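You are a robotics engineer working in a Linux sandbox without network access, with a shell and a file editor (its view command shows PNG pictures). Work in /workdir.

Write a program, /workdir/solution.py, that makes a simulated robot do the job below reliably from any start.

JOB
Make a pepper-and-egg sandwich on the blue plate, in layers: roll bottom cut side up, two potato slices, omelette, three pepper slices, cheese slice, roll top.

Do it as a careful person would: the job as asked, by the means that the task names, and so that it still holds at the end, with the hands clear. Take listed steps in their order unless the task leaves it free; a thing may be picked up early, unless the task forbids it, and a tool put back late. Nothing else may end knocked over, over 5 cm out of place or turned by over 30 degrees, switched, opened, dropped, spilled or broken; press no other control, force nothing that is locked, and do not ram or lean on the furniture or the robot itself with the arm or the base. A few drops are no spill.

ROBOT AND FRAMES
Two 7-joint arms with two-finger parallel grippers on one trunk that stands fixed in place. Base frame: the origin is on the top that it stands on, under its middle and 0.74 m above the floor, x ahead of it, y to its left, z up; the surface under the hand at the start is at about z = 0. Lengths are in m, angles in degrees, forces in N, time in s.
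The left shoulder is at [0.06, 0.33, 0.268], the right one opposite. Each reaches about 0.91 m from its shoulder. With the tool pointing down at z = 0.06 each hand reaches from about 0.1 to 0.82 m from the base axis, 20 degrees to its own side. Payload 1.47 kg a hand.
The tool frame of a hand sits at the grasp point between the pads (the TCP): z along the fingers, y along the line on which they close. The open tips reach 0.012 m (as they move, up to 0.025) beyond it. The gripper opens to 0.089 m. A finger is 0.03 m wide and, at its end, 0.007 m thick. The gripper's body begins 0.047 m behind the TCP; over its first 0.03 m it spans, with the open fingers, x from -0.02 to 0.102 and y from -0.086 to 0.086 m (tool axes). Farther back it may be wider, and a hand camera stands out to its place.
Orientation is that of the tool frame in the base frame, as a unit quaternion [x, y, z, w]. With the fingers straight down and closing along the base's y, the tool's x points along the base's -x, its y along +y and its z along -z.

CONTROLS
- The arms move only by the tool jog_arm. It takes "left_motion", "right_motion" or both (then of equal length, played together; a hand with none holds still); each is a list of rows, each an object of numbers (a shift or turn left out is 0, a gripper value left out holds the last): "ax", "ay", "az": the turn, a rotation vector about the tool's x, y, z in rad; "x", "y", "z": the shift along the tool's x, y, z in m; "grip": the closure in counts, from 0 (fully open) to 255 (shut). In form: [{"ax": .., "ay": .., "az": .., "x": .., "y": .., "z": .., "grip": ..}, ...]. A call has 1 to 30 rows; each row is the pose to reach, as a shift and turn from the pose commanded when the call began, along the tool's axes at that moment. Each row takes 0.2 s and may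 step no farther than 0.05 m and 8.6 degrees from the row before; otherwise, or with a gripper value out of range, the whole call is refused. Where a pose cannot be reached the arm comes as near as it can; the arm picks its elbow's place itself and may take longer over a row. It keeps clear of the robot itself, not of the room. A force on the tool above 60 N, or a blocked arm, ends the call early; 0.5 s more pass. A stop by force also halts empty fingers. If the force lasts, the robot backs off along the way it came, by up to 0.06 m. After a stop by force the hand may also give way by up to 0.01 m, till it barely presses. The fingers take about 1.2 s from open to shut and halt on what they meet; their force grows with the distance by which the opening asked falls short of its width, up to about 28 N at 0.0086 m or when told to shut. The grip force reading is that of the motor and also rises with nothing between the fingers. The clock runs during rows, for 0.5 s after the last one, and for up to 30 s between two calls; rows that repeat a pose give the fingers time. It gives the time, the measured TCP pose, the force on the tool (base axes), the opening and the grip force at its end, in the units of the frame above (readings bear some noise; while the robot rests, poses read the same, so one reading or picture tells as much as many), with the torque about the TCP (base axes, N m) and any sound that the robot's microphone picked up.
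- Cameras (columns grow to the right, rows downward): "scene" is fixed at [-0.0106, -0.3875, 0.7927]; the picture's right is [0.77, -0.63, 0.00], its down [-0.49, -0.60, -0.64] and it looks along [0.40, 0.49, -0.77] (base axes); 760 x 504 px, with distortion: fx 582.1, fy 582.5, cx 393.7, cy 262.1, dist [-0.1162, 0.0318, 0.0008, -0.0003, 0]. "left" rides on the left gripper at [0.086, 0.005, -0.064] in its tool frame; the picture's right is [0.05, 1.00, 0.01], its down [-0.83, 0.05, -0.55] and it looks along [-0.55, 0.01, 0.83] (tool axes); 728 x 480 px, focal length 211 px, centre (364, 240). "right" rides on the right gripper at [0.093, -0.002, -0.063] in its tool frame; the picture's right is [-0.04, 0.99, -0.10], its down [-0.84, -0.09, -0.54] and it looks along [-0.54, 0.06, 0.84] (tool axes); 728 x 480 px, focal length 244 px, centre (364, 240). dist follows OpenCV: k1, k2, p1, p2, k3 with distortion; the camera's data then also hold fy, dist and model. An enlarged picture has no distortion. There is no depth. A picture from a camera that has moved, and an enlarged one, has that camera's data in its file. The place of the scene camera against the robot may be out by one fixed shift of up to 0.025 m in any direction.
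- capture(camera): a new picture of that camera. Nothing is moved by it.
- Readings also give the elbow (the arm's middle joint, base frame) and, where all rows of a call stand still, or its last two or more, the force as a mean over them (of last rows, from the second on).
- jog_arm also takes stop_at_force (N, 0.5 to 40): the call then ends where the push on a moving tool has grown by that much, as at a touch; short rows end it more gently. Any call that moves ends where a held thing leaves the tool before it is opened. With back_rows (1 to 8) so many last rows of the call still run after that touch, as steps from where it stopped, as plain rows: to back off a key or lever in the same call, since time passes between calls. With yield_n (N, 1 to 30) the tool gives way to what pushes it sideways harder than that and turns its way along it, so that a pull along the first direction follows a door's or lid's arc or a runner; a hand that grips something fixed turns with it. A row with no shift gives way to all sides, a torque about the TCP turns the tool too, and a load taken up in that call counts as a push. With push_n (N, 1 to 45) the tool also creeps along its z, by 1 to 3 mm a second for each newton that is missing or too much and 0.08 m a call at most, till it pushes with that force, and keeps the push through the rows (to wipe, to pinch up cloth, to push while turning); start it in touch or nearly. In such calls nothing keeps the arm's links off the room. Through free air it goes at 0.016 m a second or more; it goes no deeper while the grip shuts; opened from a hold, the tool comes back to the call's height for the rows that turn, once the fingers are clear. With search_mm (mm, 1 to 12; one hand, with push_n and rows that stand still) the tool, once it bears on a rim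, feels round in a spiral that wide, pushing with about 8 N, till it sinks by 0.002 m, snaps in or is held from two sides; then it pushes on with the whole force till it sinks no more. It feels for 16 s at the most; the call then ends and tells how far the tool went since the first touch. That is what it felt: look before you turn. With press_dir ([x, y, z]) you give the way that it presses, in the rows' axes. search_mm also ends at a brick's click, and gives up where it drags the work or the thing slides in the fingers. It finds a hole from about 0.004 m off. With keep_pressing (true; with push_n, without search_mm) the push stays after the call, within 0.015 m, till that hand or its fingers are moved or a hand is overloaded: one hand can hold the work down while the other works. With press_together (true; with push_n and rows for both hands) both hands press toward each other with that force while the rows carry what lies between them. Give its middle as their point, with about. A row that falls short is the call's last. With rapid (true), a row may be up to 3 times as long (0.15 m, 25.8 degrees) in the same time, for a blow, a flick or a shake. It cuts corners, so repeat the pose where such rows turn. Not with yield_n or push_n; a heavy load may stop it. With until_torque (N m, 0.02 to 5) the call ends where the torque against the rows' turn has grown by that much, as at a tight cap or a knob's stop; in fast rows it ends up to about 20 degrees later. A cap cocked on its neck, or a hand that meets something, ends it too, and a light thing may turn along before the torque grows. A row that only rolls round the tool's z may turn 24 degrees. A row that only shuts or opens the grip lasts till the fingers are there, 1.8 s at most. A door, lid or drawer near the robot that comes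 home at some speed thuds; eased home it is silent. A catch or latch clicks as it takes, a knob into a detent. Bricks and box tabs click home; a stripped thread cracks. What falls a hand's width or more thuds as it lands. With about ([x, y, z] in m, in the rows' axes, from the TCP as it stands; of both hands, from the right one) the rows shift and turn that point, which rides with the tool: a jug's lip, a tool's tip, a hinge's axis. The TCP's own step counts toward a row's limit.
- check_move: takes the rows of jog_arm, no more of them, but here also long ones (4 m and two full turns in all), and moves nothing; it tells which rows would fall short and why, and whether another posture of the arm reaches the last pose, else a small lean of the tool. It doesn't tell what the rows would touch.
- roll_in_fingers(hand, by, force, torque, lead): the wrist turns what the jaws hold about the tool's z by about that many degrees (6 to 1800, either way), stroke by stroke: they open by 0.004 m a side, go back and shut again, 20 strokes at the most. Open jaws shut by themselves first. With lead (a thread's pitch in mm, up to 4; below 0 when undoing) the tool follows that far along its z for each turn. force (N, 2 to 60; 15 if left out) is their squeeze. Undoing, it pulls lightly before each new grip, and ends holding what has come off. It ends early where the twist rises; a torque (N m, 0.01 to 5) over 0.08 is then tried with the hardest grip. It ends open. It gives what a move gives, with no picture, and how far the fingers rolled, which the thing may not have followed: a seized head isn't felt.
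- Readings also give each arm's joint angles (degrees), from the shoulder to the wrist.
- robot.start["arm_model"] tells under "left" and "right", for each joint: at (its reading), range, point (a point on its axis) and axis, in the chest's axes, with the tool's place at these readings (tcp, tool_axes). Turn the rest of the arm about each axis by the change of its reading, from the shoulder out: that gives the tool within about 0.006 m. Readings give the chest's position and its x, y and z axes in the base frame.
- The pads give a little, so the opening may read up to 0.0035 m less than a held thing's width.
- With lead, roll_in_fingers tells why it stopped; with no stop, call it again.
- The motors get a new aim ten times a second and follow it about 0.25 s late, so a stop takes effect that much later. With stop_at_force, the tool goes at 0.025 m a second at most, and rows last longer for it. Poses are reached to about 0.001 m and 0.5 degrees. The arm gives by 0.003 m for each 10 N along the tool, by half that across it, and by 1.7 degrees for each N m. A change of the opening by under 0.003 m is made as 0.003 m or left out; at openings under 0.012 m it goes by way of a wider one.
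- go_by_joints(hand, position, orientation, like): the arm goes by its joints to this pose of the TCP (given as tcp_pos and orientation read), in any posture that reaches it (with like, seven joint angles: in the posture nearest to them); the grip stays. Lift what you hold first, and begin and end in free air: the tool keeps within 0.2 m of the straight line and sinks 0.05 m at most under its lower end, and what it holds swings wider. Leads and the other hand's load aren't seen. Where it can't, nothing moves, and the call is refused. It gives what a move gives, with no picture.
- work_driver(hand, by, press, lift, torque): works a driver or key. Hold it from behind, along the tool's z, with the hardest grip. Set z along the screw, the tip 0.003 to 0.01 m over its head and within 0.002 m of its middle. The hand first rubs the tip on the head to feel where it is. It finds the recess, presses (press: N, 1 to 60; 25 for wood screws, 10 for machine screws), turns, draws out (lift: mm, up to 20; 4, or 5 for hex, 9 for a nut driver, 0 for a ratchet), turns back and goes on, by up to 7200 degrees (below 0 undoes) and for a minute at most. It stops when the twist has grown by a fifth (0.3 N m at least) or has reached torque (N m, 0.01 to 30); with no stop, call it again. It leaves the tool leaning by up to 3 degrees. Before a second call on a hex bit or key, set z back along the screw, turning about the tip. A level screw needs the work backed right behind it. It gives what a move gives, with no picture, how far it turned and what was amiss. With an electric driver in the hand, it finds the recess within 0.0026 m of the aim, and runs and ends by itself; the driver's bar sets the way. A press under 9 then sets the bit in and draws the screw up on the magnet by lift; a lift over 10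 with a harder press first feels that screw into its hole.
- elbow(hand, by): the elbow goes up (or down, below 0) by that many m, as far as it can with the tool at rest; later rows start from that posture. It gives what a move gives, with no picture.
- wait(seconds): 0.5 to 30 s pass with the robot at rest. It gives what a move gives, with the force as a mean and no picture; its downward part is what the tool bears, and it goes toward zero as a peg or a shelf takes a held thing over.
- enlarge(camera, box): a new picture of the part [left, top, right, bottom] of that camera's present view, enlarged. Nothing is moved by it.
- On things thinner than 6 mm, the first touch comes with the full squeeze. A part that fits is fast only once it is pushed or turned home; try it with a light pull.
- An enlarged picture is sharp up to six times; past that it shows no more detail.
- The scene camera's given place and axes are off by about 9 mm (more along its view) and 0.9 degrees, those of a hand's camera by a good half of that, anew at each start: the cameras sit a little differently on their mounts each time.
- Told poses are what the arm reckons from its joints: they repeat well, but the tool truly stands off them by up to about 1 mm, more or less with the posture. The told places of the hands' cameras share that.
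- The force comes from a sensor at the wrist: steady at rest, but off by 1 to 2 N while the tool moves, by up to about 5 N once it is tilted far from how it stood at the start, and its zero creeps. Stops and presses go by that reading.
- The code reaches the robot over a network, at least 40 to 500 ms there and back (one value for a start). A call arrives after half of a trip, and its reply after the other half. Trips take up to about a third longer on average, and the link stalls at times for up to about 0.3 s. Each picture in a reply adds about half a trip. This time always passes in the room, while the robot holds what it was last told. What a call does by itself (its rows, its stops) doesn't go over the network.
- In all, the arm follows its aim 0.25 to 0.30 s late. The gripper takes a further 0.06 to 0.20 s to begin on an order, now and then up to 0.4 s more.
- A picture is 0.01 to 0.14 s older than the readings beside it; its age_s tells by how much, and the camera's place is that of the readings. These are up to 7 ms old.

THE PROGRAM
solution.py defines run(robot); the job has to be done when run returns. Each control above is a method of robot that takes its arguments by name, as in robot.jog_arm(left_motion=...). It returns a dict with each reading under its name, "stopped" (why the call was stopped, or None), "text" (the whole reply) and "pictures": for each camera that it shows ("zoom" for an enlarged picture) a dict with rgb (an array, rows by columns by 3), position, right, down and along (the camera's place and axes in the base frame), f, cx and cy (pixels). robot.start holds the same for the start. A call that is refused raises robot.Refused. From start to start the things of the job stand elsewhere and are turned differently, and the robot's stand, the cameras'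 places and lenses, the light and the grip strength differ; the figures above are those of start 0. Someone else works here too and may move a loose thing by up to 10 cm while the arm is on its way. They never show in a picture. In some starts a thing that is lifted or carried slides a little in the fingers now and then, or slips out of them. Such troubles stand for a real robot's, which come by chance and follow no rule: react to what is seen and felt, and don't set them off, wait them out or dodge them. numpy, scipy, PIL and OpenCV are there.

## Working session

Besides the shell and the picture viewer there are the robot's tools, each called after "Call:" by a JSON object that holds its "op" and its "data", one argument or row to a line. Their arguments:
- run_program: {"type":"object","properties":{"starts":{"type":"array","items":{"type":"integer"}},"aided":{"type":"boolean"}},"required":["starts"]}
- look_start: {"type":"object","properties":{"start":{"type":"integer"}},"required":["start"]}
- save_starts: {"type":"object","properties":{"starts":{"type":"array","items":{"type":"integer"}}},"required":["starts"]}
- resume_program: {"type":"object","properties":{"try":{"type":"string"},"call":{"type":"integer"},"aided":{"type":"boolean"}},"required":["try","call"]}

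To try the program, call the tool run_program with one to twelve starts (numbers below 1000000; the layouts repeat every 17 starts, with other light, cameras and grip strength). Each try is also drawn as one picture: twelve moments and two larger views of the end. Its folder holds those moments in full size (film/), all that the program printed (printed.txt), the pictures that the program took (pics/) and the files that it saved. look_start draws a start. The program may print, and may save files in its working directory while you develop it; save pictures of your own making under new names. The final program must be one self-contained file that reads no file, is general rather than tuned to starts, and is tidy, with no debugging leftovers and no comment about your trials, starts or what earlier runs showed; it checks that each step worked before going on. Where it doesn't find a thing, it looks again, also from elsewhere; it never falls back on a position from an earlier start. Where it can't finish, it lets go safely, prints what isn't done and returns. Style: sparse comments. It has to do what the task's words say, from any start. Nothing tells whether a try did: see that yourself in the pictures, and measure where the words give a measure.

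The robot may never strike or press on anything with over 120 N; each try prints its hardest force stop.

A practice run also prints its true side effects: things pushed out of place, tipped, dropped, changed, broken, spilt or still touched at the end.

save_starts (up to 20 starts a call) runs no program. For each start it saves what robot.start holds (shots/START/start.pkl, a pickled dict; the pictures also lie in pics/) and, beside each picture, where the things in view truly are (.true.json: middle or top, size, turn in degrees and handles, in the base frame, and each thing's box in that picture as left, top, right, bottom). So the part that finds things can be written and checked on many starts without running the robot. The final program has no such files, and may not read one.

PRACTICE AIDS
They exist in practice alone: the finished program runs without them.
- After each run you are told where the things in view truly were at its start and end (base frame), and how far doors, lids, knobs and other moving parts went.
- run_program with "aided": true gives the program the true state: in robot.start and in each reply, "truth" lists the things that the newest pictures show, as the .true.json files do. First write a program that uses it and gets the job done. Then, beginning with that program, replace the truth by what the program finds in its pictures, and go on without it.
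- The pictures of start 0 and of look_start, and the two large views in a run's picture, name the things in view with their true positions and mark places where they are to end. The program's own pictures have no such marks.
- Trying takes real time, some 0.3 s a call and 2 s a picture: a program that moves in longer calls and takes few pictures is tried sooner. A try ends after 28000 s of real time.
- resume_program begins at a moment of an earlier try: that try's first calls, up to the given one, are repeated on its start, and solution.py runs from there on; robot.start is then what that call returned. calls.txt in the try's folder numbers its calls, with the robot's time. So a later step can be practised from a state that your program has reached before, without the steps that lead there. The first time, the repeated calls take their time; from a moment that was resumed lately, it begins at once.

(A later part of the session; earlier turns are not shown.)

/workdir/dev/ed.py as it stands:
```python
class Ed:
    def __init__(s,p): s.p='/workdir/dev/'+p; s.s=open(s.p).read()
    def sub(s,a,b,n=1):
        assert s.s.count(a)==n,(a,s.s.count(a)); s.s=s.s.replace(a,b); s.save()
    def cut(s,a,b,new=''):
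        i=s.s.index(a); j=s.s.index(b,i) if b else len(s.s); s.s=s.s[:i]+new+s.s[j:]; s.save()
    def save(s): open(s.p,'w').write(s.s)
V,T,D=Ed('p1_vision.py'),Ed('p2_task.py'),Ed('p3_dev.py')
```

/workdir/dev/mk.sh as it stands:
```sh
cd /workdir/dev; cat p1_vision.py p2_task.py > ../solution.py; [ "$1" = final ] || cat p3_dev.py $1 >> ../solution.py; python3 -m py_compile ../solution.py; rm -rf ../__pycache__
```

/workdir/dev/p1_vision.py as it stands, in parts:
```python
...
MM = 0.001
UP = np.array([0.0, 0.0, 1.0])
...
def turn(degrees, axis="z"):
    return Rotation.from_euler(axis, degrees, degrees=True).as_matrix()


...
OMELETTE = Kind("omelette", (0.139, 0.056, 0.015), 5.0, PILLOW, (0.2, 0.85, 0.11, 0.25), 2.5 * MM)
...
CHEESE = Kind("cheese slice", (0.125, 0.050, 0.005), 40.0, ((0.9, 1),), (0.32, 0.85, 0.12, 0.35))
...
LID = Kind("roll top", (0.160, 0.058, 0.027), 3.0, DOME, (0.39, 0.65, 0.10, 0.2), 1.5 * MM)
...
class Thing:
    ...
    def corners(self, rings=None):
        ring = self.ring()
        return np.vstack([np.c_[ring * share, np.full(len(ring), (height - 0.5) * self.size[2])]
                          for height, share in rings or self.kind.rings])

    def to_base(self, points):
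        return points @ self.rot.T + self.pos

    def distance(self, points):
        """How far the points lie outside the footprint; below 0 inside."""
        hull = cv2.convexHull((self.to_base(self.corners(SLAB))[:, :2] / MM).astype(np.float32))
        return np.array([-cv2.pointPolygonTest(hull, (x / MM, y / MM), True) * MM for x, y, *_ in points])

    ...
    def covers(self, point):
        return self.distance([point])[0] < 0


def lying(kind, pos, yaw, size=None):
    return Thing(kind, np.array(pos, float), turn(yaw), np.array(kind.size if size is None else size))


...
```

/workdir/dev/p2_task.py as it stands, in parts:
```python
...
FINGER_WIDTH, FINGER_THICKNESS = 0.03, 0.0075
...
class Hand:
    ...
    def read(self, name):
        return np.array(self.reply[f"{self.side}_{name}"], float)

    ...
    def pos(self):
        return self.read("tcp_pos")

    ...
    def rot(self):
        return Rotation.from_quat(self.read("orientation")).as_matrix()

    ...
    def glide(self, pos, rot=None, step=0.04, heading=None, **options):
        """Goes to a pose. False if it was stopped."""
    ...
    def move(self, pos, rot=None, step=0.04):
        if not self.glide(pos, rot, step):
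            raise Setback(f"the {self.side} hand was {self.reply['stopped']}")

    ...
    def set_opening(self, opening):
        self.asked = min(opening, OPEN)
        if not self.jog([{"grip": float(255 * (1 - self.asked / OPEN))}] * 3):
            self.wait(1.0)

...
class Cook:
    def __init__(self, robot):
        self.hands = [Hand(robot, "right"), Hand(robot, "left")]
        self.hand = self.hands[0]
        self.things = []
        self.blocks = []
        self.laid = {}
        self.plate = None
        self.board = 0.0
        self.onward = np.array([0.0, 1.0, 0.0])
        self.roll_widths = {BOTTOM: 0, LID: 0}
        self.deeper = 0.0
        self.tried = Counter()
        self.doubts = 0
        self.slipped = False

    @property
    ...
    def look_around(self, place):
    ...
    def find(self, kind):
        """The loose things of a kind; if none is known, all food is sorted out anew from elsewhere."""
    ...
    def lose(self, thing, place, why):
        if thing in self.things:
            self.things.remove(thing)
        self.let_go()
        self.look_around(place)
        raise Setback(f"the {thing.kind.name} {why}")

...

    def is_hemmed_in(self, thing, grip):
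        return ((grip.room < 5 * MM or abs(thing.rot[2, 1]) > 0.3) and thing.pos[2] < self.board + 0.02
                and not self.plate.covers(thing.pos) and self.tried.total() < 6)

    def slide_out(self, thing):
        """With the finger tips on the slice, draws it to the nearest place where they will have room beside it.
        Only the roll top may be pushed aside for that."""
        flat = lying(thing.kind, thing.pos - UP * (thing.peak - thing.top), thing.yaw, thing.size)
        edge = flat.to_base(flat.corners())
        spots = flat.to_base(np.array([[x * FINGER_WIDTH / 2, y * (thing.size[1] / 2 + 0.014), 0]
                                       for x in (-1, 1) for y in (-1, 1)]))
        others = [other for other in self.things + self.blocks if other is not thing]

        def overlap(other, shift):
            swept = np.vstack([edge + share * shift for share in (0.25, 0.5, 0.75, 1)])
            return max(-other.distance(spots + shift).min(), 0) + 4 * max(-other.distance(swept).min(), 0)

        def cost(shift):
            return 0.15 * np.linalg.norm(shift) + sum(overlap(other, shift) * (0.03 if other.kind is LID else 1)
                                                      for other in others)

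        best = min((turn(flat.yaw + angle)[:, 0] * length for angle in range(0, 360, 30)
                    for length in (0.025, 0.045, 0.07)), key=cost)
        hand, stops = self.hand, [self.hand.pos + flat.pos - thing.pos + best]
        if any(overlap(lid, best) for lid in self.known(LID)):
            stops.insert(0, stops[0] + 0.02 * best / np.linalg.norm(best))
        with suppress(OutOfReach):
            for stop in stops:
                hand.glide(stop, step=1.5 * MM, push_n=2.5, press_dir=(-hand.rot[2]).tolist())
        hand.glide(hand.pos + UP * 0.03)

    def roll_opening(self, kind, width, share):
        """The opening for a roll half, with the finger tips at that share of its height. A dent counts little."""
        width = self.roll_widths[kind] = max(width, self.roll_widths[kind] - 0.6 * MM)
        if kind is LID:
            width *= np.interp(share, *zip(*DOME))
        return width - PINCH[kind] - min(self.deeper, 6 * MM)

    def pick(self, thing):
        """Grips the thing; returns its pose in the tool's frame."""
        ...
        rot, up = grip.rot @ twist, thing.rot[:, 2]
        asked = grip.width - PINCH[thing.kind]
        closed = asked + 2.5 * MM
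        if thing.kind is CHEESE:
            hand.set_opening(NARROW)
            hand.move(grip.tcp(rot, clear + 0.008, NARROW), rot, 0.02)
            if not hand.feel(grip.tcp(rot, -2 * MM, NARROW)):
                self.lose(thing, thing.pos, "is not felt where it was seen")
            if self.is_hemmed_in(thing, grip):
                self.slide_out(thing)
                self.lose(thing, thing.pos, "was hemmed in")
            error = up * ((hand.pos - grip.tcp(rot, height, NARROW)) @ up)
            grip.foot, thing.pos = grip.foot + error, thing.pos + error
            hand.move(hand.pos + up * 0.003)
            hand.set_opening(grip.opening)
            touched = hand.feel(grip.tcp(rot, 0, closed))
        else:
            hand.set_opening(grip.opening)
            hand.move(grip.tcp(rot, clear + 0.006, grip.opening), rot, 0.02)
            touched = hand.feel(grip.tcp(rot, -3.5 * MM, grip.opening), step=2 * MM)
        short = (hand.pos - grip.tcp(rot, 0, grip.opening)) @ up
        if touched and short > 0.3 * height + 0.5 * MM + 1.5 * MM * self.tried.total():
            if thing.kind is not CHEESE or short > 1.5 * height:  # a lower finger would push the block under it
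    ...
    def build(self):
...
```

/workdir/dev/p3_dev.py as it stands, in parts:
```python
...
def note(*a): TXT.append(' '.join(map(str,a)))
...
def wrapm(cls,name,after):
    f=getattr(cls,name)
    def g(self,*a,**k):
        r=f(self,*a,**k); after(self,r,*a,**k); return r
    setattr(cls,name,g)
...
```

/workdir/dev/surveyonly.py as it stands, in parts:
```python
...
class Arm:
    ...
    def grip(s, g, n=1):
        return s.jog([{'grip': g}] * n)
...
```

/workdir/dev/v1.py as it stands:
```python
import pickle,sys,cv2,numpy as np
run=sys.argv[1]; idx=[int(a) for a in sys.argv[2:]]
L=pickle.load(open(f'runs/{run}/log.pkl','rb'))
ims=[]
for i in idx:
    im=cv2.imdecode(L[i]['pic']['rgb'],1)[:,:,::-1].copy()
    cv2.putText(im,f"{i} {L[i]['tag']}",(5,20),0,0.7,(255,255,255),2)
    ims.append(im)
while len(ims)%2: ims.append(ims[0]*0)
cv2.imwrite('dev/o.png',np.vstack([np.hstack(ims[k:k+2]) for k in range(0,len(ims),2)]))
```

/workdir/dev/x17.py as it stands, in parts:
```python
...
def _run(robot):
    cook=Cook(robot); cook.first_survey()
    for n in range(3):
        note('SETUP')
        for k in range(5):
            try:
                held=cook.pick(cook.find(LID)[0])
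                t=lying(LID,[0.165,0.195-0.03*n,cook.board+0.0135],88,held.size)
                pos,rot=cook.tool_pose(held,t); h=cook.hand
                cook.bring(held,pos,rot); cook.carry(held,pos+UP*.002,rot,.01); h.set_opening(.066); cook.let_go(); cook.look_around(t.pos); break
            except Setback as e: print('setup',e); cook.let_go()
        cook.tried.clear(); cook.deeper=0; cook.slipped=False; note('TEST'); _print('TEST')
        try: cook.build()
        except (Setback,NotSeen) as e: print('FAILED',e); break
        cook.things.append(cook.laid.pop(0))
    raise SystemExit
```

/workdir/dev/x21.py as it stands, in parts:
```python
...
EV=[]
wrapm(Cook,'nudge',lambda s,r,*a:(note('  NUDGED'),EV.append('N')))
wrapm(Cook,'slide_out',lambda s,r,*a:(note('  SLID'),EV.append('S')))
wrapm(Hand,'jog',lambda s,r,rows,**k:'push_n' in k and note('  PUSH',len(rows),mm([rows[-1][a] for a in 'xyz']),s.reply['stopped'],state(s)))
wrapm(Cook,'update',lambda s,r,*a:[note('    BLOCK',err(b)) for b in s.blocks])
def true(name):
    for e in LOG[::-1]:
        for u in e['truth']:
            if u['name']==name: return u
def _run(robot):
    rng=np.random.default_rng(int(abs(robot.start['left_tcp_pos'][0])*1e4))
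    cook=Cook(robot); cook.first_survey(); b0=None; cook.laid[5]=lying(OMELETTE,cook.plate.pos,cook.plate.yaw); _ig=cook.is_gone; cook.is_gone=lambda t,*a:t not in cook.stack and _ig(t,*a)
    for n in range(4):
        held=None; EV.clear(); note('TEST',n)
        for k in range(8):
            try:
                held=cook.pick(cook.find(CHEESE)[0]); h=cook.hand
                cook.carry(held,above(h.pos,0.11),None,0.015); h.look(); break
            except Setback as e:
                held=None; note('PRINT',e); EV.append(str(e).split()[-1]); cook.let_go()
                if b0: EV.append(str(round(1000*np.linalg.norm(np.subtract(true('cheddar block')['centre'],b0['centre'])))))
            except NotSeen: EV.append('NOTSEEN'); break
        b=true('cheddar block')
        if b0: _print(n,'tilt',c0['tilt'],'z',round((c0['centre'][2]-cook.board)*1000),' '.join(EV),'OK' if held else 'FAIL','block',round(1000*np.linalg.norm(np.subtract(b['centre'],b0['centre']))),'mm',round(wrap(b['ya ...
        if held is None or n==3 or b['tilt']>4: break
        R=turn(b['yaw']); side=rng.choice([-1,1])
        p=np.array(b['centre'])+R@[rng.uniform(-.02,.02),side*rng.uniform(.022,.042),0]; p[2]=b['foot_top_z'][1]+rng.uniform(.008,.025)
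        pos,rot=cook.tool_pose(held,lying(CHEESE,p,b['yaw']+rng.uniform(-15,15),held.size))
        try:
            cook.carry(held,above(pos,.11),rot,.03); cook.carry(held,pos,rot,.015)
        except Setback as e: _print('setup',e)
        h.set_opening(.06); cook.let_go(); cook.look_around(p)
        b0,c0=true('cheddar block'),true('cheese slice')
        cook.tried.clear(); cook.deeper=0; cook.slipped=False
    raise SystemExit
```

View /workdir/dev/o.png

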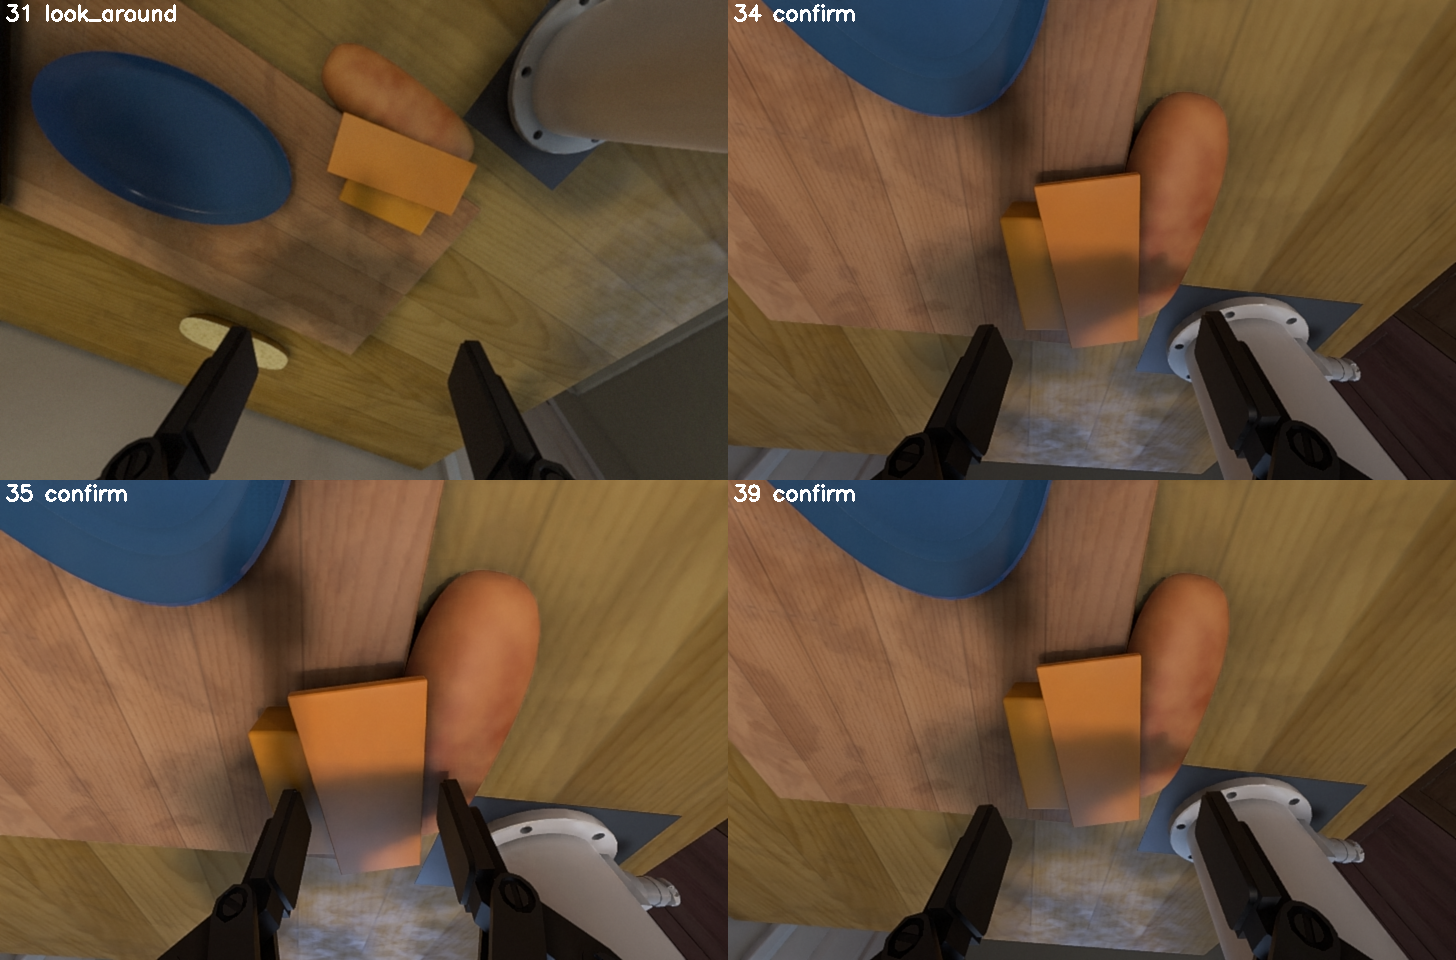

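```bash
cd /workdir/dev; python3 - <<'E'
from ed import *
T.cut('''    def is_hemmed_in(self''','''    def roll_opening(self''','''    def slide_out(self, thing):
        """With the finger tips on a fallen slice, draws it to where it lies flat with room for them, if need be."""
        flat = lying(thing.kind, thing.pos - UP * (thing.peak - thing.top), thing.yaw, thing.size)
        edge, slope = flat.to_base(flat.corners()), thing.rot[2, 1]
        spots = flat.to_base(np.array([[x * FINGER_WIDTH / 2, y * (thing.size[1] / 2 + 0.017), 0]
                                       for x in (-1, 1) for y in (-1, 1)]))

        def cost(shift):
            swept = np.vstack([edge + share * shift for share in (0.25, 0.5, 0.75, 1)])
            overlap = sum((max(-other.distance(spots + shift).min(), 0) + 4 * max(-other.distance(swept).min(), 0))
                          * (0.4 if other.kind is LID else 1)
                          for other in self.things + self.blocks if other is not thing)
            leaning = max(0.02 * abs(slope) + slope * shift @ flat.rot[:, 1], 0)
            ease = max(hand.ease(flat.pos + shift) for hand in self.hands)
            return overlap + 2 * leaning + 0.15 * np.linalg.norm(shift) - 0.4 * min(ease, 0)

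        best = min((turn(flat.yaw + angle)[:, 0] * length for angle in range(0, 360, 30)
                    for length in (0, 0.025, 0.045, 0.07)), key=cost)
        if best.any() and self.slides < 4:
            self.slides += 1
            self.tried.clear()
            with suppress(OutOfReach):
                self.hand.glide(self.hand.pos + flat.pos - thing.pos + best, step=1.5 * MM, push_n=2.5,
                                press_dir=(-self.hand.rot[2]).tolist())
            self.hand.glide(self.hand.pos + UP * 0.03)
            self.lose(thing, thing.pos, "was hemmed in")

''')
T.sub('''            if self.is_hemmed_in(thing, grip):
                self.slide_out(thing)
                self.lose(thing, thing.pos, "was hemmed in")
''','''''')
T.sub('''            hand.move(hand.pos + up * 0.003)
''','''            fallen = thing.pos[2] < self.board + 0.02 and not self.plate.covers(thing.pos)
            if fallen:
                self.slide_out(thing)
            hand.move(hand.pos + up * 0.003)
            if fallen and grip.room < 0.009:
                hand.set_opening(grip.opening + 0.008)  # eases its neighbours aside
''')
T.sub('''        self.doubts = 0
        self.slipped''','''        self.doubts = 0
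        self.slides = 0
        self.slipped''')
s=open('x21.py').read()
s=s.replace("wrapm(Cook,'slide_out',lambda s,r,*a:(note('  SLID'),EV.append('S')))\n","").replace("cook.deeper=0;","cook.deeper=0; cook.slides=0;")
open('x21.py','w').write(s)
E
sed -n '/    def pick/,/return held/p' p2_task.py; cd ..; bash dev/mk.sh x21.py
```

```text
    def pick(self, thing):
        """Grips the thing; returns its pose in the tool's frame."""
        grip = self.plan_grip(thing)
        self.tried[grip.manner] += 1
        twist = self.choose_hand(grip)
        hand, height, rot = self.hand, thing.size[2], grip.rot @ twist
        clear = self.clear_height(thing)
        hand.travel(grip.tcp(rot, max(height + 0.04, clear + 0.015), OPEN), rot)
        seen = self.confirm(thing, SURE - 0.1)
        change = seen.rot @ thing.rot.T
        grip = replace(grip, foot=seen.pos + change @ (grip.foot - thing.pos), rot=change @ grip.rot,
                       width=grip.width * np.sqrt(seen.size[1] / thing.size[1]))
        thing.pos, thing.rot = seen.pos, seen.rot

        rot, up = grip.rot @ twist, thing.rot[:, 2]
        asked = grip.width - PINCH[thing.kind]
        closed = asked + 2.5 * MM
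        if thing.kind is CHEESE:
            hand.set_opening(NARROW)
            hand.move(grip.tcp(rot, clear + 0.008, NARROW), rot, 0.02)
            if not hand.feel(grip.tcp(rot, -2 * MM, NARROW)):
                self.lose(thing, thing.pos, "is not felt where it was seen")
            error = up * ((hand.pos - grip.tcp(rot, height, NARROW)) @ up)
            grip.foot, thing.pos = grip.foot + error, thing.pos + error
            fallen = thing.pos[2] < self.board + 0.02 and not self.plate.covers(thing.pos)
            if fallen:
                self.slide_out(thing)
            hand.move(hand.pos + up * 0.003)
            if fallen and grip.room < 0.009:
                hand.set_opening(grip.opening + 0.008)  # eases its neighbours aside
            hand.set_opening(grip.opening)
            touched = hand.feel(grip.tcp(rot, 0, closed))
        else:
            hand.set_opening(grip.opening)
            hand.move(grip.tcp(rot, clear + 0.006, grip.opening), rot, 0.02)
            touched = hand.feel(grip.tcp(rot, -3.5 * MM, grip.opening), step=2 * MM)
        short = (hand.pos - grip.tcp(rot, 0, grip.opening)) @ up
        if touched and short > 0.3 * height + 0.5 * MM + 1.5 * MM * self.tried.total():
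            if thing.kind is not CHEESE or short > 1.5 * height:  # a lower finger would push the block under it
                self.nudge(thing, grip)
            self.lose(thing, thing.pos, "has something in the fingers' way")
        if thing.kind in self.roll_widths:
            asked = closed = self.roll_opening(thing.kind, grip.width, short / height)
        spare = 0.6 * MM if thing.kind in (CHEESE, LID) or short > 4 * MM else 2 * MM
        uphill = rot[:, 1] * np.clip(6 * rot[2, 1], -1, 1) * PINCH[thing.kind] / 2  # so it stays on what it leans on
        if touched:
            hand.move(hand.pos + up * (tip_reach(closed) - tip_reach(grip.opening) + spare) + uphill)
        elif thing.kind is not CHEESE:
            hand.move(grip.tcp(rot, spare, closed) + uphill)
        self.confirm(thing, SURE - 0.25)
        if not hand.pinch(asked):
            hand.set_opening(grip.opening)
            self.lose(thing, thing.pos, "was not caught")
        self.things.remove(thing)
        held = replace(thing, pos=hand.rot.T @ (thing.pos - hand.pos) * [1, 0, 1], rot=hand.rot.T @ thing.rot)
        hand.glide(hand.pos + up * 1.5 * MM)  # the jaws may shift as they take the weight
        hand.settle()
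        self.deeper += np.interp(hand.squeeze, (0.5, 3), (2.5 * MM, 0))  # after a faint grip, any next one is firmer
        return held
```

Call:
{"op": "run_program", "data": {
  "starts": [714016,714000,714001,714003,714014,714005],
  "aided": true
}}

```text
start 714016: the program ran to its end; ended at 728 s after 366 calls; force stops 0; side effects: sub cheese is still touched; picture: runs/095_start714016/film.png
truly, at the start (base frame, m): roll bottom middle [0.55, 0.145, 0.01], turned 51.0 degrees; potato slice middle [0.336, -0.313, 0.015], turned 149.0 degrees; potato slice middle [0.411, -0.296, 0.015], turned -28.0 degrees; omelette middle [0.264, -0.225, 0.016], turned -98.0 degrees; roasted pepper slice middle [0.349, -0.164, 0.013], turned 68.0 degrees; roasted pepper slice middle [0.382, -0.189, 0.013], turned 47.0 degrees; roasted pepper slice middle [0.438, -0.199, 0.013], turned -150.0 degrees; cheese slice middle [0.3, 0.245, 0.033], turned -104.0 degrees; roll top middle [0.4, 0.252, 0.019], turned -84.0 degrees; blue oval plate middle [0.341, 0.025, 0.014], turned -92.0 degrees; cheddar block middle [0.296, 0.247, 0.018], turned 84.0 degrees; beech cutting board middle [0.362, -0.008, 0.0], turned -96.0 degrees; black griddle middle [0.334, -0.233, 0.011], turned 84.0 degrees
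truly, at the end (base frame, m): potato slice middle [0.336, -0.313, 0.015], turned 149.0 degrees; potato slice middle [0.411, -0.296, 0.015], turned -28.0 degrees; omelette middle [0.264, -0.225, 0.016], turned -98.0 degrees; cheese slice middle [0.275, 0.342, 0.09], turned -80.0 degrees; roll top middle [0.409, 0.25, 0.019], turned -90.0 degrees; cheddar block middle [0.288, 0.247, 0.018], turned 93.0 degrees; napkin middle [0.123, -0.566, 0.011], its own corners [[0.172, -0.539, -0.006], [0.219, -0.616, -0.006], [0.119, -0.635, -0.006], [0.045, -0.44, -0.006]], 33% lying open; beech cutting board middle [0.362, -0.008, 0.0], turned -96.0 degrees; black griddle middle [0.334, -0.232, 0.011], turned 84.0 degrees
1 tilt 0 z 4 in 1 in 1 OK block 1 mm 1 deg tilt 0
2 tilt 0 z 4 in 0 N way 7 in 7 in 8 in 8 OK block 8 mm 9 deg tilt 0
setup the cheese slice slipped out of the fingers
3 tilt 19 z 12  OK block 1 mm 0 deg tilt 0

start 714000: the program ran to its end; ended at 920 s after 463 calls; force stops 0; side effects: sub cheese is still touched; picture: runs/095_start714000/film.png
truly, at the start (base frame, m): roll bottom middle [0.545, 0.188, 0.009], turned 91.0 degrees; potato slice middle [0.345, -0.279, 0.021], turned -19.0 degrees; potato slice middle [0.44, -0.273, 0.021], turned -7.0 degrees; omelette middle [0.261, -0.18, 0.023], turned 91.0 degrees; roasted pepper slice middle [0.33, -0.156, 0.02], turned -48.0 degrees; roasted pepper slice middle [0.376, -0.144, 0.02], turned 125.0 degrees; roasted pepper slice middle [0.446, -0.178, 0.02], turned -83.0 degrees; cheese slice middle [0.245, 0.243, 0.038], turned 107.0 degrees; roll top middle [0.168, 0.214, 0.019], turned 90.0 degrees; blue oval plate middle [0.312, 0.048, 0.02], turned -74.0 degrees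; black griddle middle [0.339, -0.207, 0.018], turned 87.0 degrees; beech cutting board middle [0.34, 0.001, 0.006], turned -89.0 degrees; cheddar block middle [0.242, 0.247, 0.024], turned 97.0 degrees
truly, at the end (base frame, m): roll bottom middle [0.545, 0.188, 0.009], turned 91.0 degrees; potato slice middle [0.345, -0.279, 0.021], turned -19.0 degrees; potato slice middle [0.44, -0.273, 0.021], turned -7.0 degrees; omelette middle [0.261, -0.18, 0.023], turned 91.0 degrees; roasted pepper slice middle [0.33, -0.156, 0.02], turned -48.0 degrees; roasted pepper slice middle [0.376, -0.144, 0.02], turned 125.0 degrees; roasted pepper slice middle [0.446, -0.178, 0.02], turned -83.0 degrees; cheese slice middle [0.214, 0.171, 0.089], turned 98.0 degrees; roll top middle [0.148, 0.213, 0.014], turned 94.0 degrees; blue oval plate middle [0.315, 0.048, 0.02], turned -76.0 degrees; cheddar block middle [0.246, 0.248, 0.024], turned 99.0 degrees; beech cutting board middle [0.34, 0.001, 0.006], turned -89.0 degrees; black griddle middle [0.339, -0.207, 0.017], turned 87.0 degrees
1 tilt 0 z 3 in 0 OK block 0 mm 0 deg tilt 0
2 tilt 0 z 3 in 0 fingers 0 OK block 0 mm 0 deg tilt 0
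setup the left hand does not reach [0.209 0.237 0.068]
3 tilt 5 z 26 caught 0 caught 2 seen 3 in 3 N way 3 OK block 4 mm 2 deg tilt 0

start 714001: the program ran to its end; ended at 454 s after 210 calls; force stops 0; side effects: sub cheese is still touched; picture: runs/095_start714001/film.png
truly, at the start (base frame, m): roll bottom middle [0.339, 0.295, 0.018], turned 87.0 degrees; potato slice middle [0.315, -0.305, 0.019], turned 137.0 degrees; potato slice middle [0.389, -0.345, 0.019], turned -23.0 degrees; omelette middle [0.237, -0.266, 0.021], turned 88.0 degrees; roasted pepper slice middle [0.318, -0.204, 0.018], turned -98.0 degrees; roasted pepper slice middle [0.363, -0.228, 0.018], turned -69.0 degrees; roasted pepper slice middle [0.406, -0.235, 0.018], turned 120.0 degrees; cheese slice middle [0.232, 0.186, 0.037], turned -99.0 degrees; roll top middle [0.46, -0.044, 0.02], turned 71.0 degrees; blue oval plate middle [0.287, -0.008, 0.018], turned -104.0 degrees; black griddle middle [0.306, -0.266, 0.016], turned 90.0 degrees; beech cutting board middle [0.305, -0.043, 0.004], turned -90.0 degrees
truly, at the end (base frame, m): roll bottom middle [0.339, 0.295, 0.018], turned 87.0 degrees; potato slice middle [0.315, -0.305, 0.019], turned 137.0 degrees; potato slice middle [0.389, -0.345, 0.019], turned -23.0 degrees; omelette middle [0.237, -0.266, 0.021], turned 88.0 degrees; roasted pepper slice middle [0.318, -0.204, 0.018], turned -98.0 degrees; roasted pepper slice middle [0.363, -0.228, 0.018], turned -69.0 degrees; roasted pepper slice middle [0.406, -0.235, 0.018], turned 120.0 degrees; cheese slice middle [0.277, 0.192, 0.09], turned -90.0 degrees; roll top middle [0.46, -0.044, 0.02], turned 71.0 degrees; blue oval plate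 middle [0.287, -0.008, 0.018], turned -104.0 degrees; cheddar block middle [0.211, 0.187, 0.022], turned 90.0 degrees; beech cutting board middle [0.305, -0.043, 0.004], turned -90.0 degrees; napkin middle [0.096, -0.564, 0.015], its own corners [[0.145, -0.536, -0.001], [0.192, -0.612, -0.001], [0.093, -0.632, -0.001], [0.016, -0.438, -0.001]], 33% lying open; black griddle middle [0.306, -0.266, 0.016], turned 90.0 degrees
1 tilt 0 z 3  OK block 19 mm -1 deg tilt 0
2 tilt 0 z 3 in 0 OK block 0 mm 0 deg tilt 0
3 tilt 0 z 3 in 0 OK block 0 mm 0 deg tilt 0

start 714003: the program ran to its end; ended at 577 s after 271 calls; force stops 0; side effects: sub cheese is still touched; picture: runs/095_start714003/film.png
truly, at the start (base frame, m): roll bottom middle [0.398, 0.196, 0.016], turned 91.0 degrees; potato slice middle [0.371, -0.256, 0.017], turned 105.0 degrees; potato slice middle [0.443, -0.268, 0.017], turned -19.0 degrees; omelette middle [0.279, -0.233, 0.019], turned 90.0 degrees; roasted pepper slice middle [0.331, -0.16, 0.015], turned -76.0 degrees; roasted pepper slice middle [0.385, -0.179, 0.015], turned -89.0 degrees; roasted pepper slice middle [0.429, -0.133, 0.015], turned 135.0 degrees; cheese slice middle [0.222, 0.249, 0.035], turned -87.0 degrees; roll top middle [0.307, 0.277, 0.021], turned 111.0 degrees; blue oval plate middle [0.289, 0.052, 0.016], turned -101.0 degrees; black griddle middle [0.343, -0.217, 0.014], turned 104.0 degrees; beech cutting board middle [0.319, 0.016, 0.001], turned -85.0 degrees; cheddar block middle [0.222, 0.252, 0.02], turned 102.0 degrees
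truly, at the end (base frame, m): roll bottom middle [0.398, 0.196, 0.016], turned 91.0 degrees; potato slice middle [0.443, -0.268, 0.017], turned -19.0 degrees; omelette middle [0.279, -0.233, 0.019], turned 90.0 degrees; roasted pepper slice middle [0.429, -0.133, 0.015], turned 135.0 degrees; cheese slice middle [0.272, 0.226, 0.089], turned -87.0 degrees; roll top middle [0.327, 0.287, 0.021], turned 114.0 degrees; blue oval plate middle [0.289, 0.051, 0.016], turned -101.0 degrees; cheddar block middle [0.204, 0.25, 0.02], turned 91.0 degrees; beech cutting board middle [0.319, 0.016, 0.001], turned -85.0 degrees; napkin middle [0.191, -0.552, 0.013], its own corners [[0.236, -0.518, -0.004], [0.293, -0.587, -0.004], [0.197, -0.62, -0.004], [0.095, -0.438, -0.004]], 33% lying open; black griddle middle [0.343, -0.217, 0.014], turned 104.0 degrees
1 tilt 34 z 18 in 1 in 2 OK block 15 mm -9 deg tilt 0
2 tilt 0 z 5 in 0 OK block 3 mm -2 deg tilt 0
3 tilt 0 z 5 in 0 OK block 0 mm 0 deg tilt 0

start 714014: the program ran to its end; ended at 546 s after 284 calls; force stops 0; side effects: sub cheese is still touched; picture: runs/095_start714014/film.png
truly, at the start (base frame, m): roll bottom middle [0.436, 0.239, 0.012], turned -35.0 degrees; potato slice middle [0.343, -0.29, 0.013], turned -120.0 degrees; potato slice middle [0.41, -0.312, 0.013], turned -22.0 degrees; omelette middle [0.253, -0.256, 0.015], turned 89.0 degrees; roasted pepper slice middle [0.319, -0.198, 0.012], turned -82.0 degrees; roasted pepper slice middle [0.367, -0.191, 0.012], turned 112.0 degrees; roasted pepper slice middle [0.418, -0.155, 0.012], turned 105.0 degrees; cheese slice middle [0.229, 0.207, 0.03], turned 113.0 degrees; roll top middle [0.317, 0.23, 0.017], turned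 98.0 degrees; blue oval plate middle [0.283, 0.022, 0.012], turned -102.0 degrees; black griddle middle [0.322, -0.243, 0.01], turned 97.0 degrees; cheddar block middle [0.224, 0.208, 0.015], turned 107.0 degrees; beech cutting board middle [0.312, -0.016, -0.002], turned -88.0 degrees
truly, at the end (base frame, m): roll bottom middle [0.436, 0.239, 0.012], turned -35.0 degrees; potato slice middle [0.343, -0.29, 0.013], turned -120.0 degrees; potato slice middle [0.41, -0.312, 0.013], turned -22.0 degrees; roasted pepper slice middle [0.367, -0.191, 0.012], turned 112.0 degrees; roasted pepper slice middle [0.418, -0.155, 0.012], turned 105.0 degrees; cheese slice middle [0.17, 0.169, 0.089], turned 107.0 degrees; roll top middle [0.324, 0.231, 0.017], turned 102.0 degrees; blue oval plate middle [0.283, 0.022, 0.012], turned -102.0 degrees; cheddar block middle [0.226, 0.209, 0.015], turned 107.0 degrees; beech cutting board middle [0.312, -0.016, -0.002], turned -88.0 degrees
1 tilt 0 z 2 in 0 OK block 1 mm 0 deg tilt 0
2 tilt 0 z 2 in 0 OK block 0 mm 0 deg tilt 0
3 tilt 0 z 2 in 0 OK block 1 mm 0 deg tilt 0

start 714005: the program ran to its end; ended at 534 s after 230 calls; force stops 0; side effects: sub cheese is still touched; picture: runs/095_start714005/film.png
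truly, at the start (base frame, m): roll bottom middle [0.523, 0.082, 0.006], turned 148.0 degrees; potato slice middle [0.319, -0.36, 0.011], turned -24.0 degrees; potato slice middle [0.406, -0.358, 0.011], turned 11.0 degrees; omelette middle [0.252, -0.319, 0.013], turned -92.0 degrees; roasted pepper slice middle [0.313, -0.282, 0.01], turned -111.0 degrees; roasted pepper slice middle [0.358, -0.269, 0.01], turned 58.0 degrees; roasted pepper slice middle [0.433, -0.26, 0.01], turned -79.0 degrees; cheese slice middle [0.272, 0.159, 0.027], turned -65.0 degrees; roll top middle [0.408, 0.25, 0.015], turned 67.0 degrees; blue oval plate middle [0.311, -0.05, 0.01], turned -105.0 degrees; black griddle middle [0.315, -0.308, 0.008], turned 88.0 degrees; cheddar block middle [0.277, 0.157, 0.013], turned 117.0 degrees; beech cutting board middle [0.334, -0.083, -0.004], turned -92.0 degrees
truly, at the end (base frame, m): roll bottom middle [0.523, 0.082, 0.006], turned 148.0 degrees; potato slice middle [0.319, -0.36, 0.011], turned -24.0 degrees; potato slice middle [0.406, -0.358, 0.011], turned 11.0 degrees; omelette middle [0.252, -0.319, 0.013], turned -92.0 degrees; roasted pepper slice middle [0.313, -0.282, 0.01], turned -111.0 degrees; roasted pepper slice middle [0.358, -0.269, 0.01], turned 58.0 degrees; roasted pepper slice middle [0.433, -0.26, 0.01], turned -80.0 degrees; cheese slice middle [0.316, 0.204, 0.09], turned 117.0 degrees; roll top middle [0.409, 0.251, 0.015], turned 68.0 degrees; blue oval plate middle [0.311, -0.05, 0.01], turned -105.0 degrees; cheddar block middle [0.267, 0.153, 0.013], turned 115.0 degrees; napkin middle [0.203, -0.637, 0.008], its own corners [[0.247, -0.603, -0.009], [0.305, -0.672, -0.009], [0.209, -0.706, -0.009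], [0.107, -0.523, -0.009]], 33% lying open; beech cutting board middle [0.334, -0.083, -0.004], turned -92.0 degrees; black griddle middle [0.315, -0.308, 0.008], turned 88.0 degrees
1 tilt 0 z 3 in 0 OK block 0 mm 0 deg tilt 0
2 tilt 0 z 3 way 7 OK block 10 mm -3 deg tilt 0
3 tilt 0 z 3 in 0 OK block 0 mm 0 deg tilt 0
```

```bash
cd /workdir; python3 - <<'E'
s=open('dev/x21.py').read()
s=s.replace("b0=None; cook.laid[5]=lying(OMELETTE,cook.plate.pos,cook.plate.yaw); _ig=cook.is_gone; cook.is_gone=lambda t,*a:t not in cook.stack and _ig(t,*a)","b0=None; p=cook.find(CHEESE)[0].pos; cook.build(); cook.look_around(p)")
s=s.replace("cook.pick(cook.find(CHEESE)[0])","cook.pick(cook.find(LID)[0])").replace("true('cheese slice')","true('roll top')").replace("(.022,.042)","(.022,.048)").replace("(.008,.025)","(.02,.035)").replace("lying(CHEESE,p","lying(LID,p").replace("set_opening(.06)","set_opening(.066)")
open('dev/x22.py','w').write(s)
E
bash dev/mk.sh x22.py
```

```text
(no output)
```

Call:
{"op": "run_program", "data": {
  "starts": [714016,714002,714006,714009,714012],
  "aided": true
}}

```text
start 714016: the program crashed; ended at 159 s after 71 calls; force stops 0; side effects: none; picture: runs/096_start714016/film.png
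truly, at the start (base frame, m): roll bottom middle [0.55, 0.145, 0.01], turned 51.0 degrees; potato slice middle [0.336, -0.313, 0.015], turned 149.0 degrees; potato slice middle [0.411, -0.296, 0.015], turned -28.0 degrees; omelette middle [0.264, -0.225, 0.016], turned -98.0 degrees; roasted pepper slice middle [0.349, -0.164, 0.013], turned 68.0 degrees; roasted pepper slice middle [0.382, -0.189, 0.013], turned 47.0 degrees; roasted pepper slice middle [0.438, -0.199, 0.013], turned -150.0 degrees; cheese slice middle [0.3, 0.245, 0.033], turned -104.0 degrees; roll top middle [0.4, 0.252, 0.019], turned -84.0 degrees; blue oval plate middle [0.341, 0.025, 0.014], turned -92.0 degrees; cheddar block middle [0.296, 0.247, 0.018], turned 84.0 degrees; beech cutting board middle [0.362, -0.008, 0.0], turned -96.0 degrees; black griddle middle [0.334, -0.233, 0.011], turned 84.0 degrees
truly, at the end (base frame, m): potato slice middle [0.336, -0.313, 0.015], turned 149.0 degrees; omelette middle [0.264, -0.225, 0.016], turned -98.0 degrees; cheese slice middle [0.329, 0.219, 0.021], turned -96.0 degrees; roll top middle [0.427, 0.208, 0.019], turned -84.0 degrees; blue oval plate middle [0.341, 0.025, 0.014], turned -92.0 degrees; napkin middle [0.123, -0.566, 0.011], its own corners [[0.172, -0.539, -0.006], [0.219, -0.616, -0.006], [0.119, -0.635, -0.006], [0.045, -0.44, -0.006]], 33% lying open; cheddar block middle [0.296, 0.247, 0.018], turned 84.0 degrees; black griddle middle [0.334, -0.233, 0.011], turned 84.0 degrees
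Trying again: the cheese slice slipped out of the fingers.
Trying again: no hand reaches [0.329 0.217 0.018].
Trying again: no hand reaches [0.33  0.226 0.019].
Trying again: no hand reaches [0.328 0.208 0.018].
Trying again: no hand reaches [0.33  0.226 0.019].
Trying again: no hand reaches [0.328 0.208 0.018].
Trying again: no hand reaches [0.329 0.217 0.018].
Trying again: no hand reaches [0.33  0.226 0.019].
Trying again: no hand reaches [0.328 0.208 0.018].
Traceback (most recent call last):
  File "solution.py", line 1310, in run
    try: _run(robot)
         ~~~~^^^^^^^
  File "solution.py", line 1335, in _run
    cook=Cook(robot); cook.first_survey(); b0=None; p=cook.find(CHEESE)[0].pos; cook.build(); cook.look_around(p)
                                                                                ~~~~~~~~~~^^
  File "solution.py", line 1317, in build
    try: _build(self)
         ~~~~~~^^^^^^
  File "solution.py", line 1225, in build
    self.add(part)
    ~~~~~~~~^^^^^^
  File "solution.py", line 1208, in add
    thing = self.check(self.place(self.pick(thing), target), target)
                                  ~~~~~~~~~^^^^^^^
  File "solution.py", line 1027, in pick
    twist = self.choose_hand(grip)
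  File "solution.py", line 1288, in g
    r=f(self,*a,**k); after(self,r,*a,**k); return r
  File "solution.py", line 957, in choose_hand
    raise Setback(f"no hand reaches {grip.foot.round(3)}")
<run_path>.Setback: no hand reaches [0.329 0.217 0.018]

start 714002: the program ran to its end; ended at 635 s after 323 calls; force stops 0; side effects: sub roll top is still touched; picture: runs/096_start714002/film.png
truly, at the start (base frame, m): roll bottom middle [0.471, -0.017, 0.008], turned -88.0 degrees; potato slice middle [0.287, -0.359, 0.021], turned 34.0 degrees; potato slice middle [0.385, -0.368, 0.021], turned -12.0 degrees; omelette middle [0.219, -0.293, 0.023], turned -87.0 degrees; roasted pepper slice middle [0.292, -0.241, 0.02], turned -95.0 degrees; roasted pepper slice middle [0.339, -0.252, 0.02], turned 118.0 degrees; roasted pepper slice middle [0.385, -0.236, 0.02], turned 116.0 degrees; cheese slice middle [0.197, 0.18, 0.036], turned -93.0 degrees; roll top middle [0.272, 0.179, 0.025], turned 80.0 degrees; blue oval plate middle [0.261, -0.046, 0.02], turned -91.0 degrees; black griddle middle [0.29, -0.293, 0.018], turned 89.0 degrees; beech cutting board middle [0.289, -0.065, 0.006], turned -91.0 degrees; cheddar block middle [0.202, 0.182, 0.023], turned 89.0 degrees
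truly, at the end (base frame, m): roll bottom middle [0.471, -0.017, 0.008], turned -88.0 degrees; potato slice middle [0.287, -0.359, 0.021], turned 33.0 degrees; potato slice middle [0.386, -0.368, 0.021], turned -13.0 degrees; omelette middle [0.22, -0.292, 0.023], turned -87.0 degrees; roasted pepper slice middle [0.293, -0.241, 0.02], turned -95.0 degrees; roasted pepper slice middle [0.339, -0.253, 0.02], turned 118.0 degrees; roasted pepper slice middle [0.385, -0.236, 0.02], turned 116.0 degrees; cheese slice middle [0.263, -0.048, 0.019], turned -91.0 degrees; roll top middle [0.28, 0.178, 0.098], turned -85.0 degrees; blue oval plate middle [0.262, -0.046, 0.02], turned -91.0 degrees; cheddar block middle [0.202, 0.179, 0.023], turned 90.0 degrees; beech cutting board middle [0.29, -0.065, 0.006], turned -91.0 degrees; napkin middle [0.096, -0.622, 0.017], its own corners [[0.144, -0.594, 0.0], [0.193, -0.669, 0.0], [0.093, -0.691, 0.0], [0.015, -0.498, 0.0]], 33% lying open; black griddle middle [0.291, -0.293, 0.018], turned 89.0 degrees
1 tilt 27 z 24  OK block 6 mm 0 deg tilt 0
2 tilt 15 z 8 N way 1 OK block 2 mm 0 deg tilt 0
3 tilt 0 z 12 N way 2 N way 2 N way 4 OK block 4 mm 0 deg tilt 0

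start 714006: the program ran to its end; ended at 371 s after 182 calls; force stops 0; side effects: sub roll top is still touched; picture: runs/096_start714006/film.png
truly, at the start (base frame, m): roll bottom middle [0.313, -0.407, 0.023], turned -173.0 degrees; potato slice middle [0.339, -0.327, 0.019], turned 120.0 degrees; potato slice middle [0.381, -0.26, 0.019], turned -76.0 degrees; omelette middle [0.393, 0.209, 0.018], turned -85.0 degrees; roasted pepper slice middle [0.25, -0.348, 0.019], turned -4.0 degrees; roasted pepper slice middle [0.261, -0.308, 0.019], turned -15.0 degrees; roasted pepper slice middle [0.251, -0.246, 0.019], turned 9.0 degrees; cheese slice middle [0.274, 0.156, 0.037], turned -108.0 degrees; roll top middle [0.459, 0.037, 0.024], turned -149.0 degrees; blue oval plate middle [0.301, -0.067, 0.019], turned -110.0 degrees; beech cutting board middle [0.336, -0.081, 0.004], turned -95.0 degrees; black griddle middle [0.305, -0.34, 0.016], turned 177.0 degrees; napkin middle [0.075, -0.577, 0.016], its own corners [[0.126, -0.554, -0.001], [0.166, -0.635, -0.001], [0.065, -0.645, -0.001], [0.008, -0.444, -0.001]], 33% lying open; cheddar block middle [0.276, 0.161, 0.022], turned 78.0 degrees
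truly, at the end (base frame, m): roll bottom middle [0.313, -0.407, 0.023], turned -173.0 degrees; potato slice middle [0.339, -0.327, 0.019], turned 120.0 degrees; potato slice middle [0.381, -0.26, 0.019], turned -76.0 degrees; omelette middle [0.393, 0.209, 0.018], turned -85.0 degrees; roasted pepper slice middle [0.25, -0.348, 0.019], turned -4.0 degrees; roasted pepper slice middle [0.261, -0.308, 0.019], turned -15.0 degrees; roasted pepper slice middle [0.251, -0.246, 0.019], turned 9.0 degrees; cheese slice middle [0.302, -0.066, 0.018], turned 71.0 degrees; roll top middle [0.204, 0.188, 0.093], turned -99.0 degrees; blue oval plate middle [0.301, -0.067, 0.019], turned -110.0 degrees; cheddar block middle [0.268, 0.162, 0.022], turned 78.0 degrees; beech cutting board middle [0.336, -0.081, 0.004], turned -95.0 degrees
1 tilt 34 z 28  OK block 6 mm 0 deg tilt 0
2 tilt 27 z 26  OK block 2 mm 0 deg tilt 0
3 tilt 16 z 10  OK block 0 mm 0 deg tilt 0

start 714009: the program ran to its end; ended at 668 s after 423 calls; force stops 0; side effects: sub roll top is still touched; picture: runs/096_start714009/film.png
truly, at the start (base frame, m): roll bottom middle [0.574, 0.147, 0.013], turned -176.0 degrees; potato slice middle [0.363, -0.298, 0.019], turned -179.0 degrees; potato slice middle [0.44, -0.31, 0.019], turned -26.0 degrees; omelette middle [0.298, -0.248, 0.021], turned -98.0 degrees; roasted pepper slice middle [0.367, -0.201, 0.018], turned -54.0 degrees; roasted pepper slice middle [0.414, -0.192, 0.018], turned -79.0 degrees; roasted pepper slice middle [0.46, -0.199, 0.018], turned 125.0 degrees; cheese slice middle [0.3, 0.225, 0.038], turned -174.0 degrees; roll top middle [0.55, 0.281, 0.022], turned -11.0 degrees; blue oval plate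 middle [0.357, -0.006, 0.018], turned -105.0 degrees; black griddle middle [0.364, -0.255, 0.016], turned 84.0 degrees; cheddar block middle [0.3, 0.231, 0.022], turned -173.0 degrees; beech cutting board middle [0.376, -0.019, 0.004], turned -94.0 degrees
truly, at the end (base frame, m): roll bottom middle [0.574, 0.147, 0.013], turned -176.0 degrees; potato slice middle [0.44, -0.31, 0.019], turned -26.0 degrees; omelette middle [0.298, -0.248, 0.021], turned -98.0 degrees; roasted pepper slice middle [0.367, -0.201, 0.018], turned -54.0 degrees; roasted pepper slice middle [0.414, -0.192, 0.018], turned -79.0 degrees; cheese slice middle [0.358, -0.007, 0.017], turned -105.0 degrees; roll top middle [0.291, 0.225, 0.1], turned 86.0 degrees; blue oval plate middle [0.357, -0.006, 0.018], turned -105.0 degrees; cheddar block middle [0.299, 0.218, 0.022], turned -178.0 degrees; beech cutting board middle [0.376, -0.019, 0.004], turned -94.0 degrees
Trying again: the cheese slice slipped out of the fingers.
Trying again: the cheese slice was hemmed in.
1 tilt 31 z 28 fingers 4 fingers 9 OK block 14 mm -4 deg tilt 0
2 tilt 28 z 26 fingers 2 OK block 5 mm 0 deg tilt 0
setup the roll top slipped out of the fingers
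3 tilt 0 z 40  OK block 0 mm 0 deg tilt 0

start 714012: the program ran to its end; ended at 600 s after 322 calls; force stops 0; side effects: sub roll top is still touched; picture: runs/096_start714012/film.png
truly, at the start (base frame, m): roll bottom middle [0.489, 0.071, 0.008], turned 96.0 degrees; potato slice middle [0.295, -0.342, 0.015], turned -78.0 degrees; potato slice middle [0.37, -0.341, 0.015], turned -88.0 degrees; omelette middle [0.225, -0.268, 0.017], turned -88.0 degrees; roasted pepper slice middle [0.295, -0.217, 0.014], turned -78.0 degrees; roasted pepper slice middle [0.349, -0.186, 0.014], turned -110.0 degrees; roasted pepper slice middle [0.38, -0.235, 0.014], turned -92.0 degrees; cheese slice middle [0.224, 0.213, 0.033], turned 12.0 degrees; roll top middle [0.402, 0.28, 0.019], turned -64.0 degrees; blue oval plate middle [0.297, -0.009, 0.014], turned -85.0 degrees; black griddle middle [0.291, -0.26, 0.012], turned 87.0 degrees; beech cutting board middle [0.314, -0.03, -0.001], turned -91.0 degrees; cheddar block middle [0.226, 0.216, 0.018], turned 18.0 degrees
truly, at the end (base frame, m): potato slice middle [0.37, -0.341, 0.015], turned -88.0 degrees; omelette middle [0.225, -0.268, 0.017], turned -88.0 degrees; roasted pepper slice middle [0.349, -0.186, 0.014], turned -110.0 degrees; roasted pepper slice middle [0.38, -0.235, 0.014], turned -92.0 degrees; cheese slice middle [0.296, -0.009, 0.013], turned 95.0 degrees; roll top middle [0.22, 0.177, 0.095], turned -162.0 degrees; blue oval plate middle [0.297, -0.009, 0.014], turned -85.0 degrees; cheddar block middle [0.226, 0.218, 0.018], turned 17.0 degrees; beech cutting board middle [0.314, -0.03, -0.001], turned -91.0 degrees; black griddle middle [0.291, -0.26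, 0.012], turned 87.0 degrees
1 tilt 27 z 25 0.032] 0 OK block 1 mm 0 deg tilt 0
2 tilt 0 z 14 0.063] 0 N way 0 N way 0 OK block 0 mm 0 deg tilt 0
3 tilt 33 z 27  OK block 1 mm -1 deg tilt 0
```

```bash
cd /workdir; grep -v "^    b.* \(potato\|pepper\|omelette\|griddle\|roll bottom\|blue plate\)" runs/096_start714016/notes.txt | head -40 | cut -c1-150; python3 dev/v1.py 096_start714016 10 11
```

```text
update [0, 1, 2, 3, 4, 5, 6, 7]
    b0.87  cheese slice [300.6 242.8 34.2] y76 t0 s[123.9 50.0] ERR [0.6 -2.2 1.2] y-0 t0
    b0.82  roll top [399.7 250.8 18.8] y96 t1 s[158.7 57.4] ERR [-0.3 -1.2 -0.2] y-0 t1
GRIP left (0, 0) merit 12.0 gaps 14.0 lean -0
  #8 confirm b0.92 v1.0 d[0.2 0.4 -0.1] cheese slice [300.2 243.1 33.7] y76 t0 s[123.6 49.7] ERR [0.2 -1.9 0.7] y-0 t0
  feel True left [0.6 -0.1 6.8] t105.2 [300.8 243.0 61.3] w15.7/16.0 g0.1 Fz0.5
  feel False left [-0.1 -0.1 0.1] t110.5 [300.1 243.0 54.2] w64.4/64.1 g0.2 Fz0.1
  #9 confirm b0.86 v1.0 d[-0.2 -0.0 -0.2] cheese slice [300.2 242.9 33.3] y76 t0 s[123.9 49.4] ERR [0.2 -1.1 0.3] y0 t0
    close t112.5 [300.1 243.0 54.3] w49.6/46.7 g7.3 Fz0.3
    settled t113.7 [300.1 243.0 54.3] w49.6/46.7 g7.0 Fz0.3
    close t115.0 [300.1 243.0 54.3] w49.6/47.5 g6.2 Fz0.2
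  pinch 46.7 True t115.0 [300.1 243.0 54.3] w49.6/47.5 g6.2 Fz0.2 left [ 27 -22 -10 172  -7  30 -80]
    settled t117.2 [300.0 243.1 54.9] w49.6/47.5 g5.5 Fz-0.3
  carry [0.1 -0.1 0.3] t118.5 [300.1 243.0 74.1] w49.6/47.5 g6.1 Fz-0.2
  STOP stopped in row 8 (left hand): the held thing left the tool; the commanded p t120.6 [337.0 164.5 73.6] w47.3/47.5 g0.0 Fz0.1
    settled t121.8 [337.1 164.5 73.6] w47.3/47.5 g0.0 Fz-0.1
update [10, 11, 12]
    b0.86  cheese slice [330.1 217.1 20.6] y84 t34 s[123.5 49.1] ERR [1.1 -1.9 -0.4] y-0 t0
    b0.85  roll top [425.6 206.8 19.6] y96 t1 s[157.6 57.2] ERR [-1.4 -1.2 0.6] y-0 t1
    BLOCK cheddar block [295.2 244.5 19.8] y84 t0 s[83.0 33.3] ERR [-0.8 -2.5 1.8] y0 t0
PRINT Trying again: the cheese slice slipped out of the fingers.
PRINT Trying again: no hand reaches [0.329 0.217 0.018].
PRINT Trying again: no hand reaches [0.33  0.226 0.019].
PRINT Trying again: no hand reaches [0.328 0.208 0.018].
PRINT Trying again: no hand reaches [0.33  0.226 0.019].
PRINT Trying again: no hand reaches [0.328 0.208 0.018].
PRINT Trying again: no hand reaches [0.329 0.217 0.018].
PRINT Trying again: no hand reaches [0.33  0.226 0.019].
PRINT Trying again: no hand reaches [0.328 0.208 0.018].
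END
```

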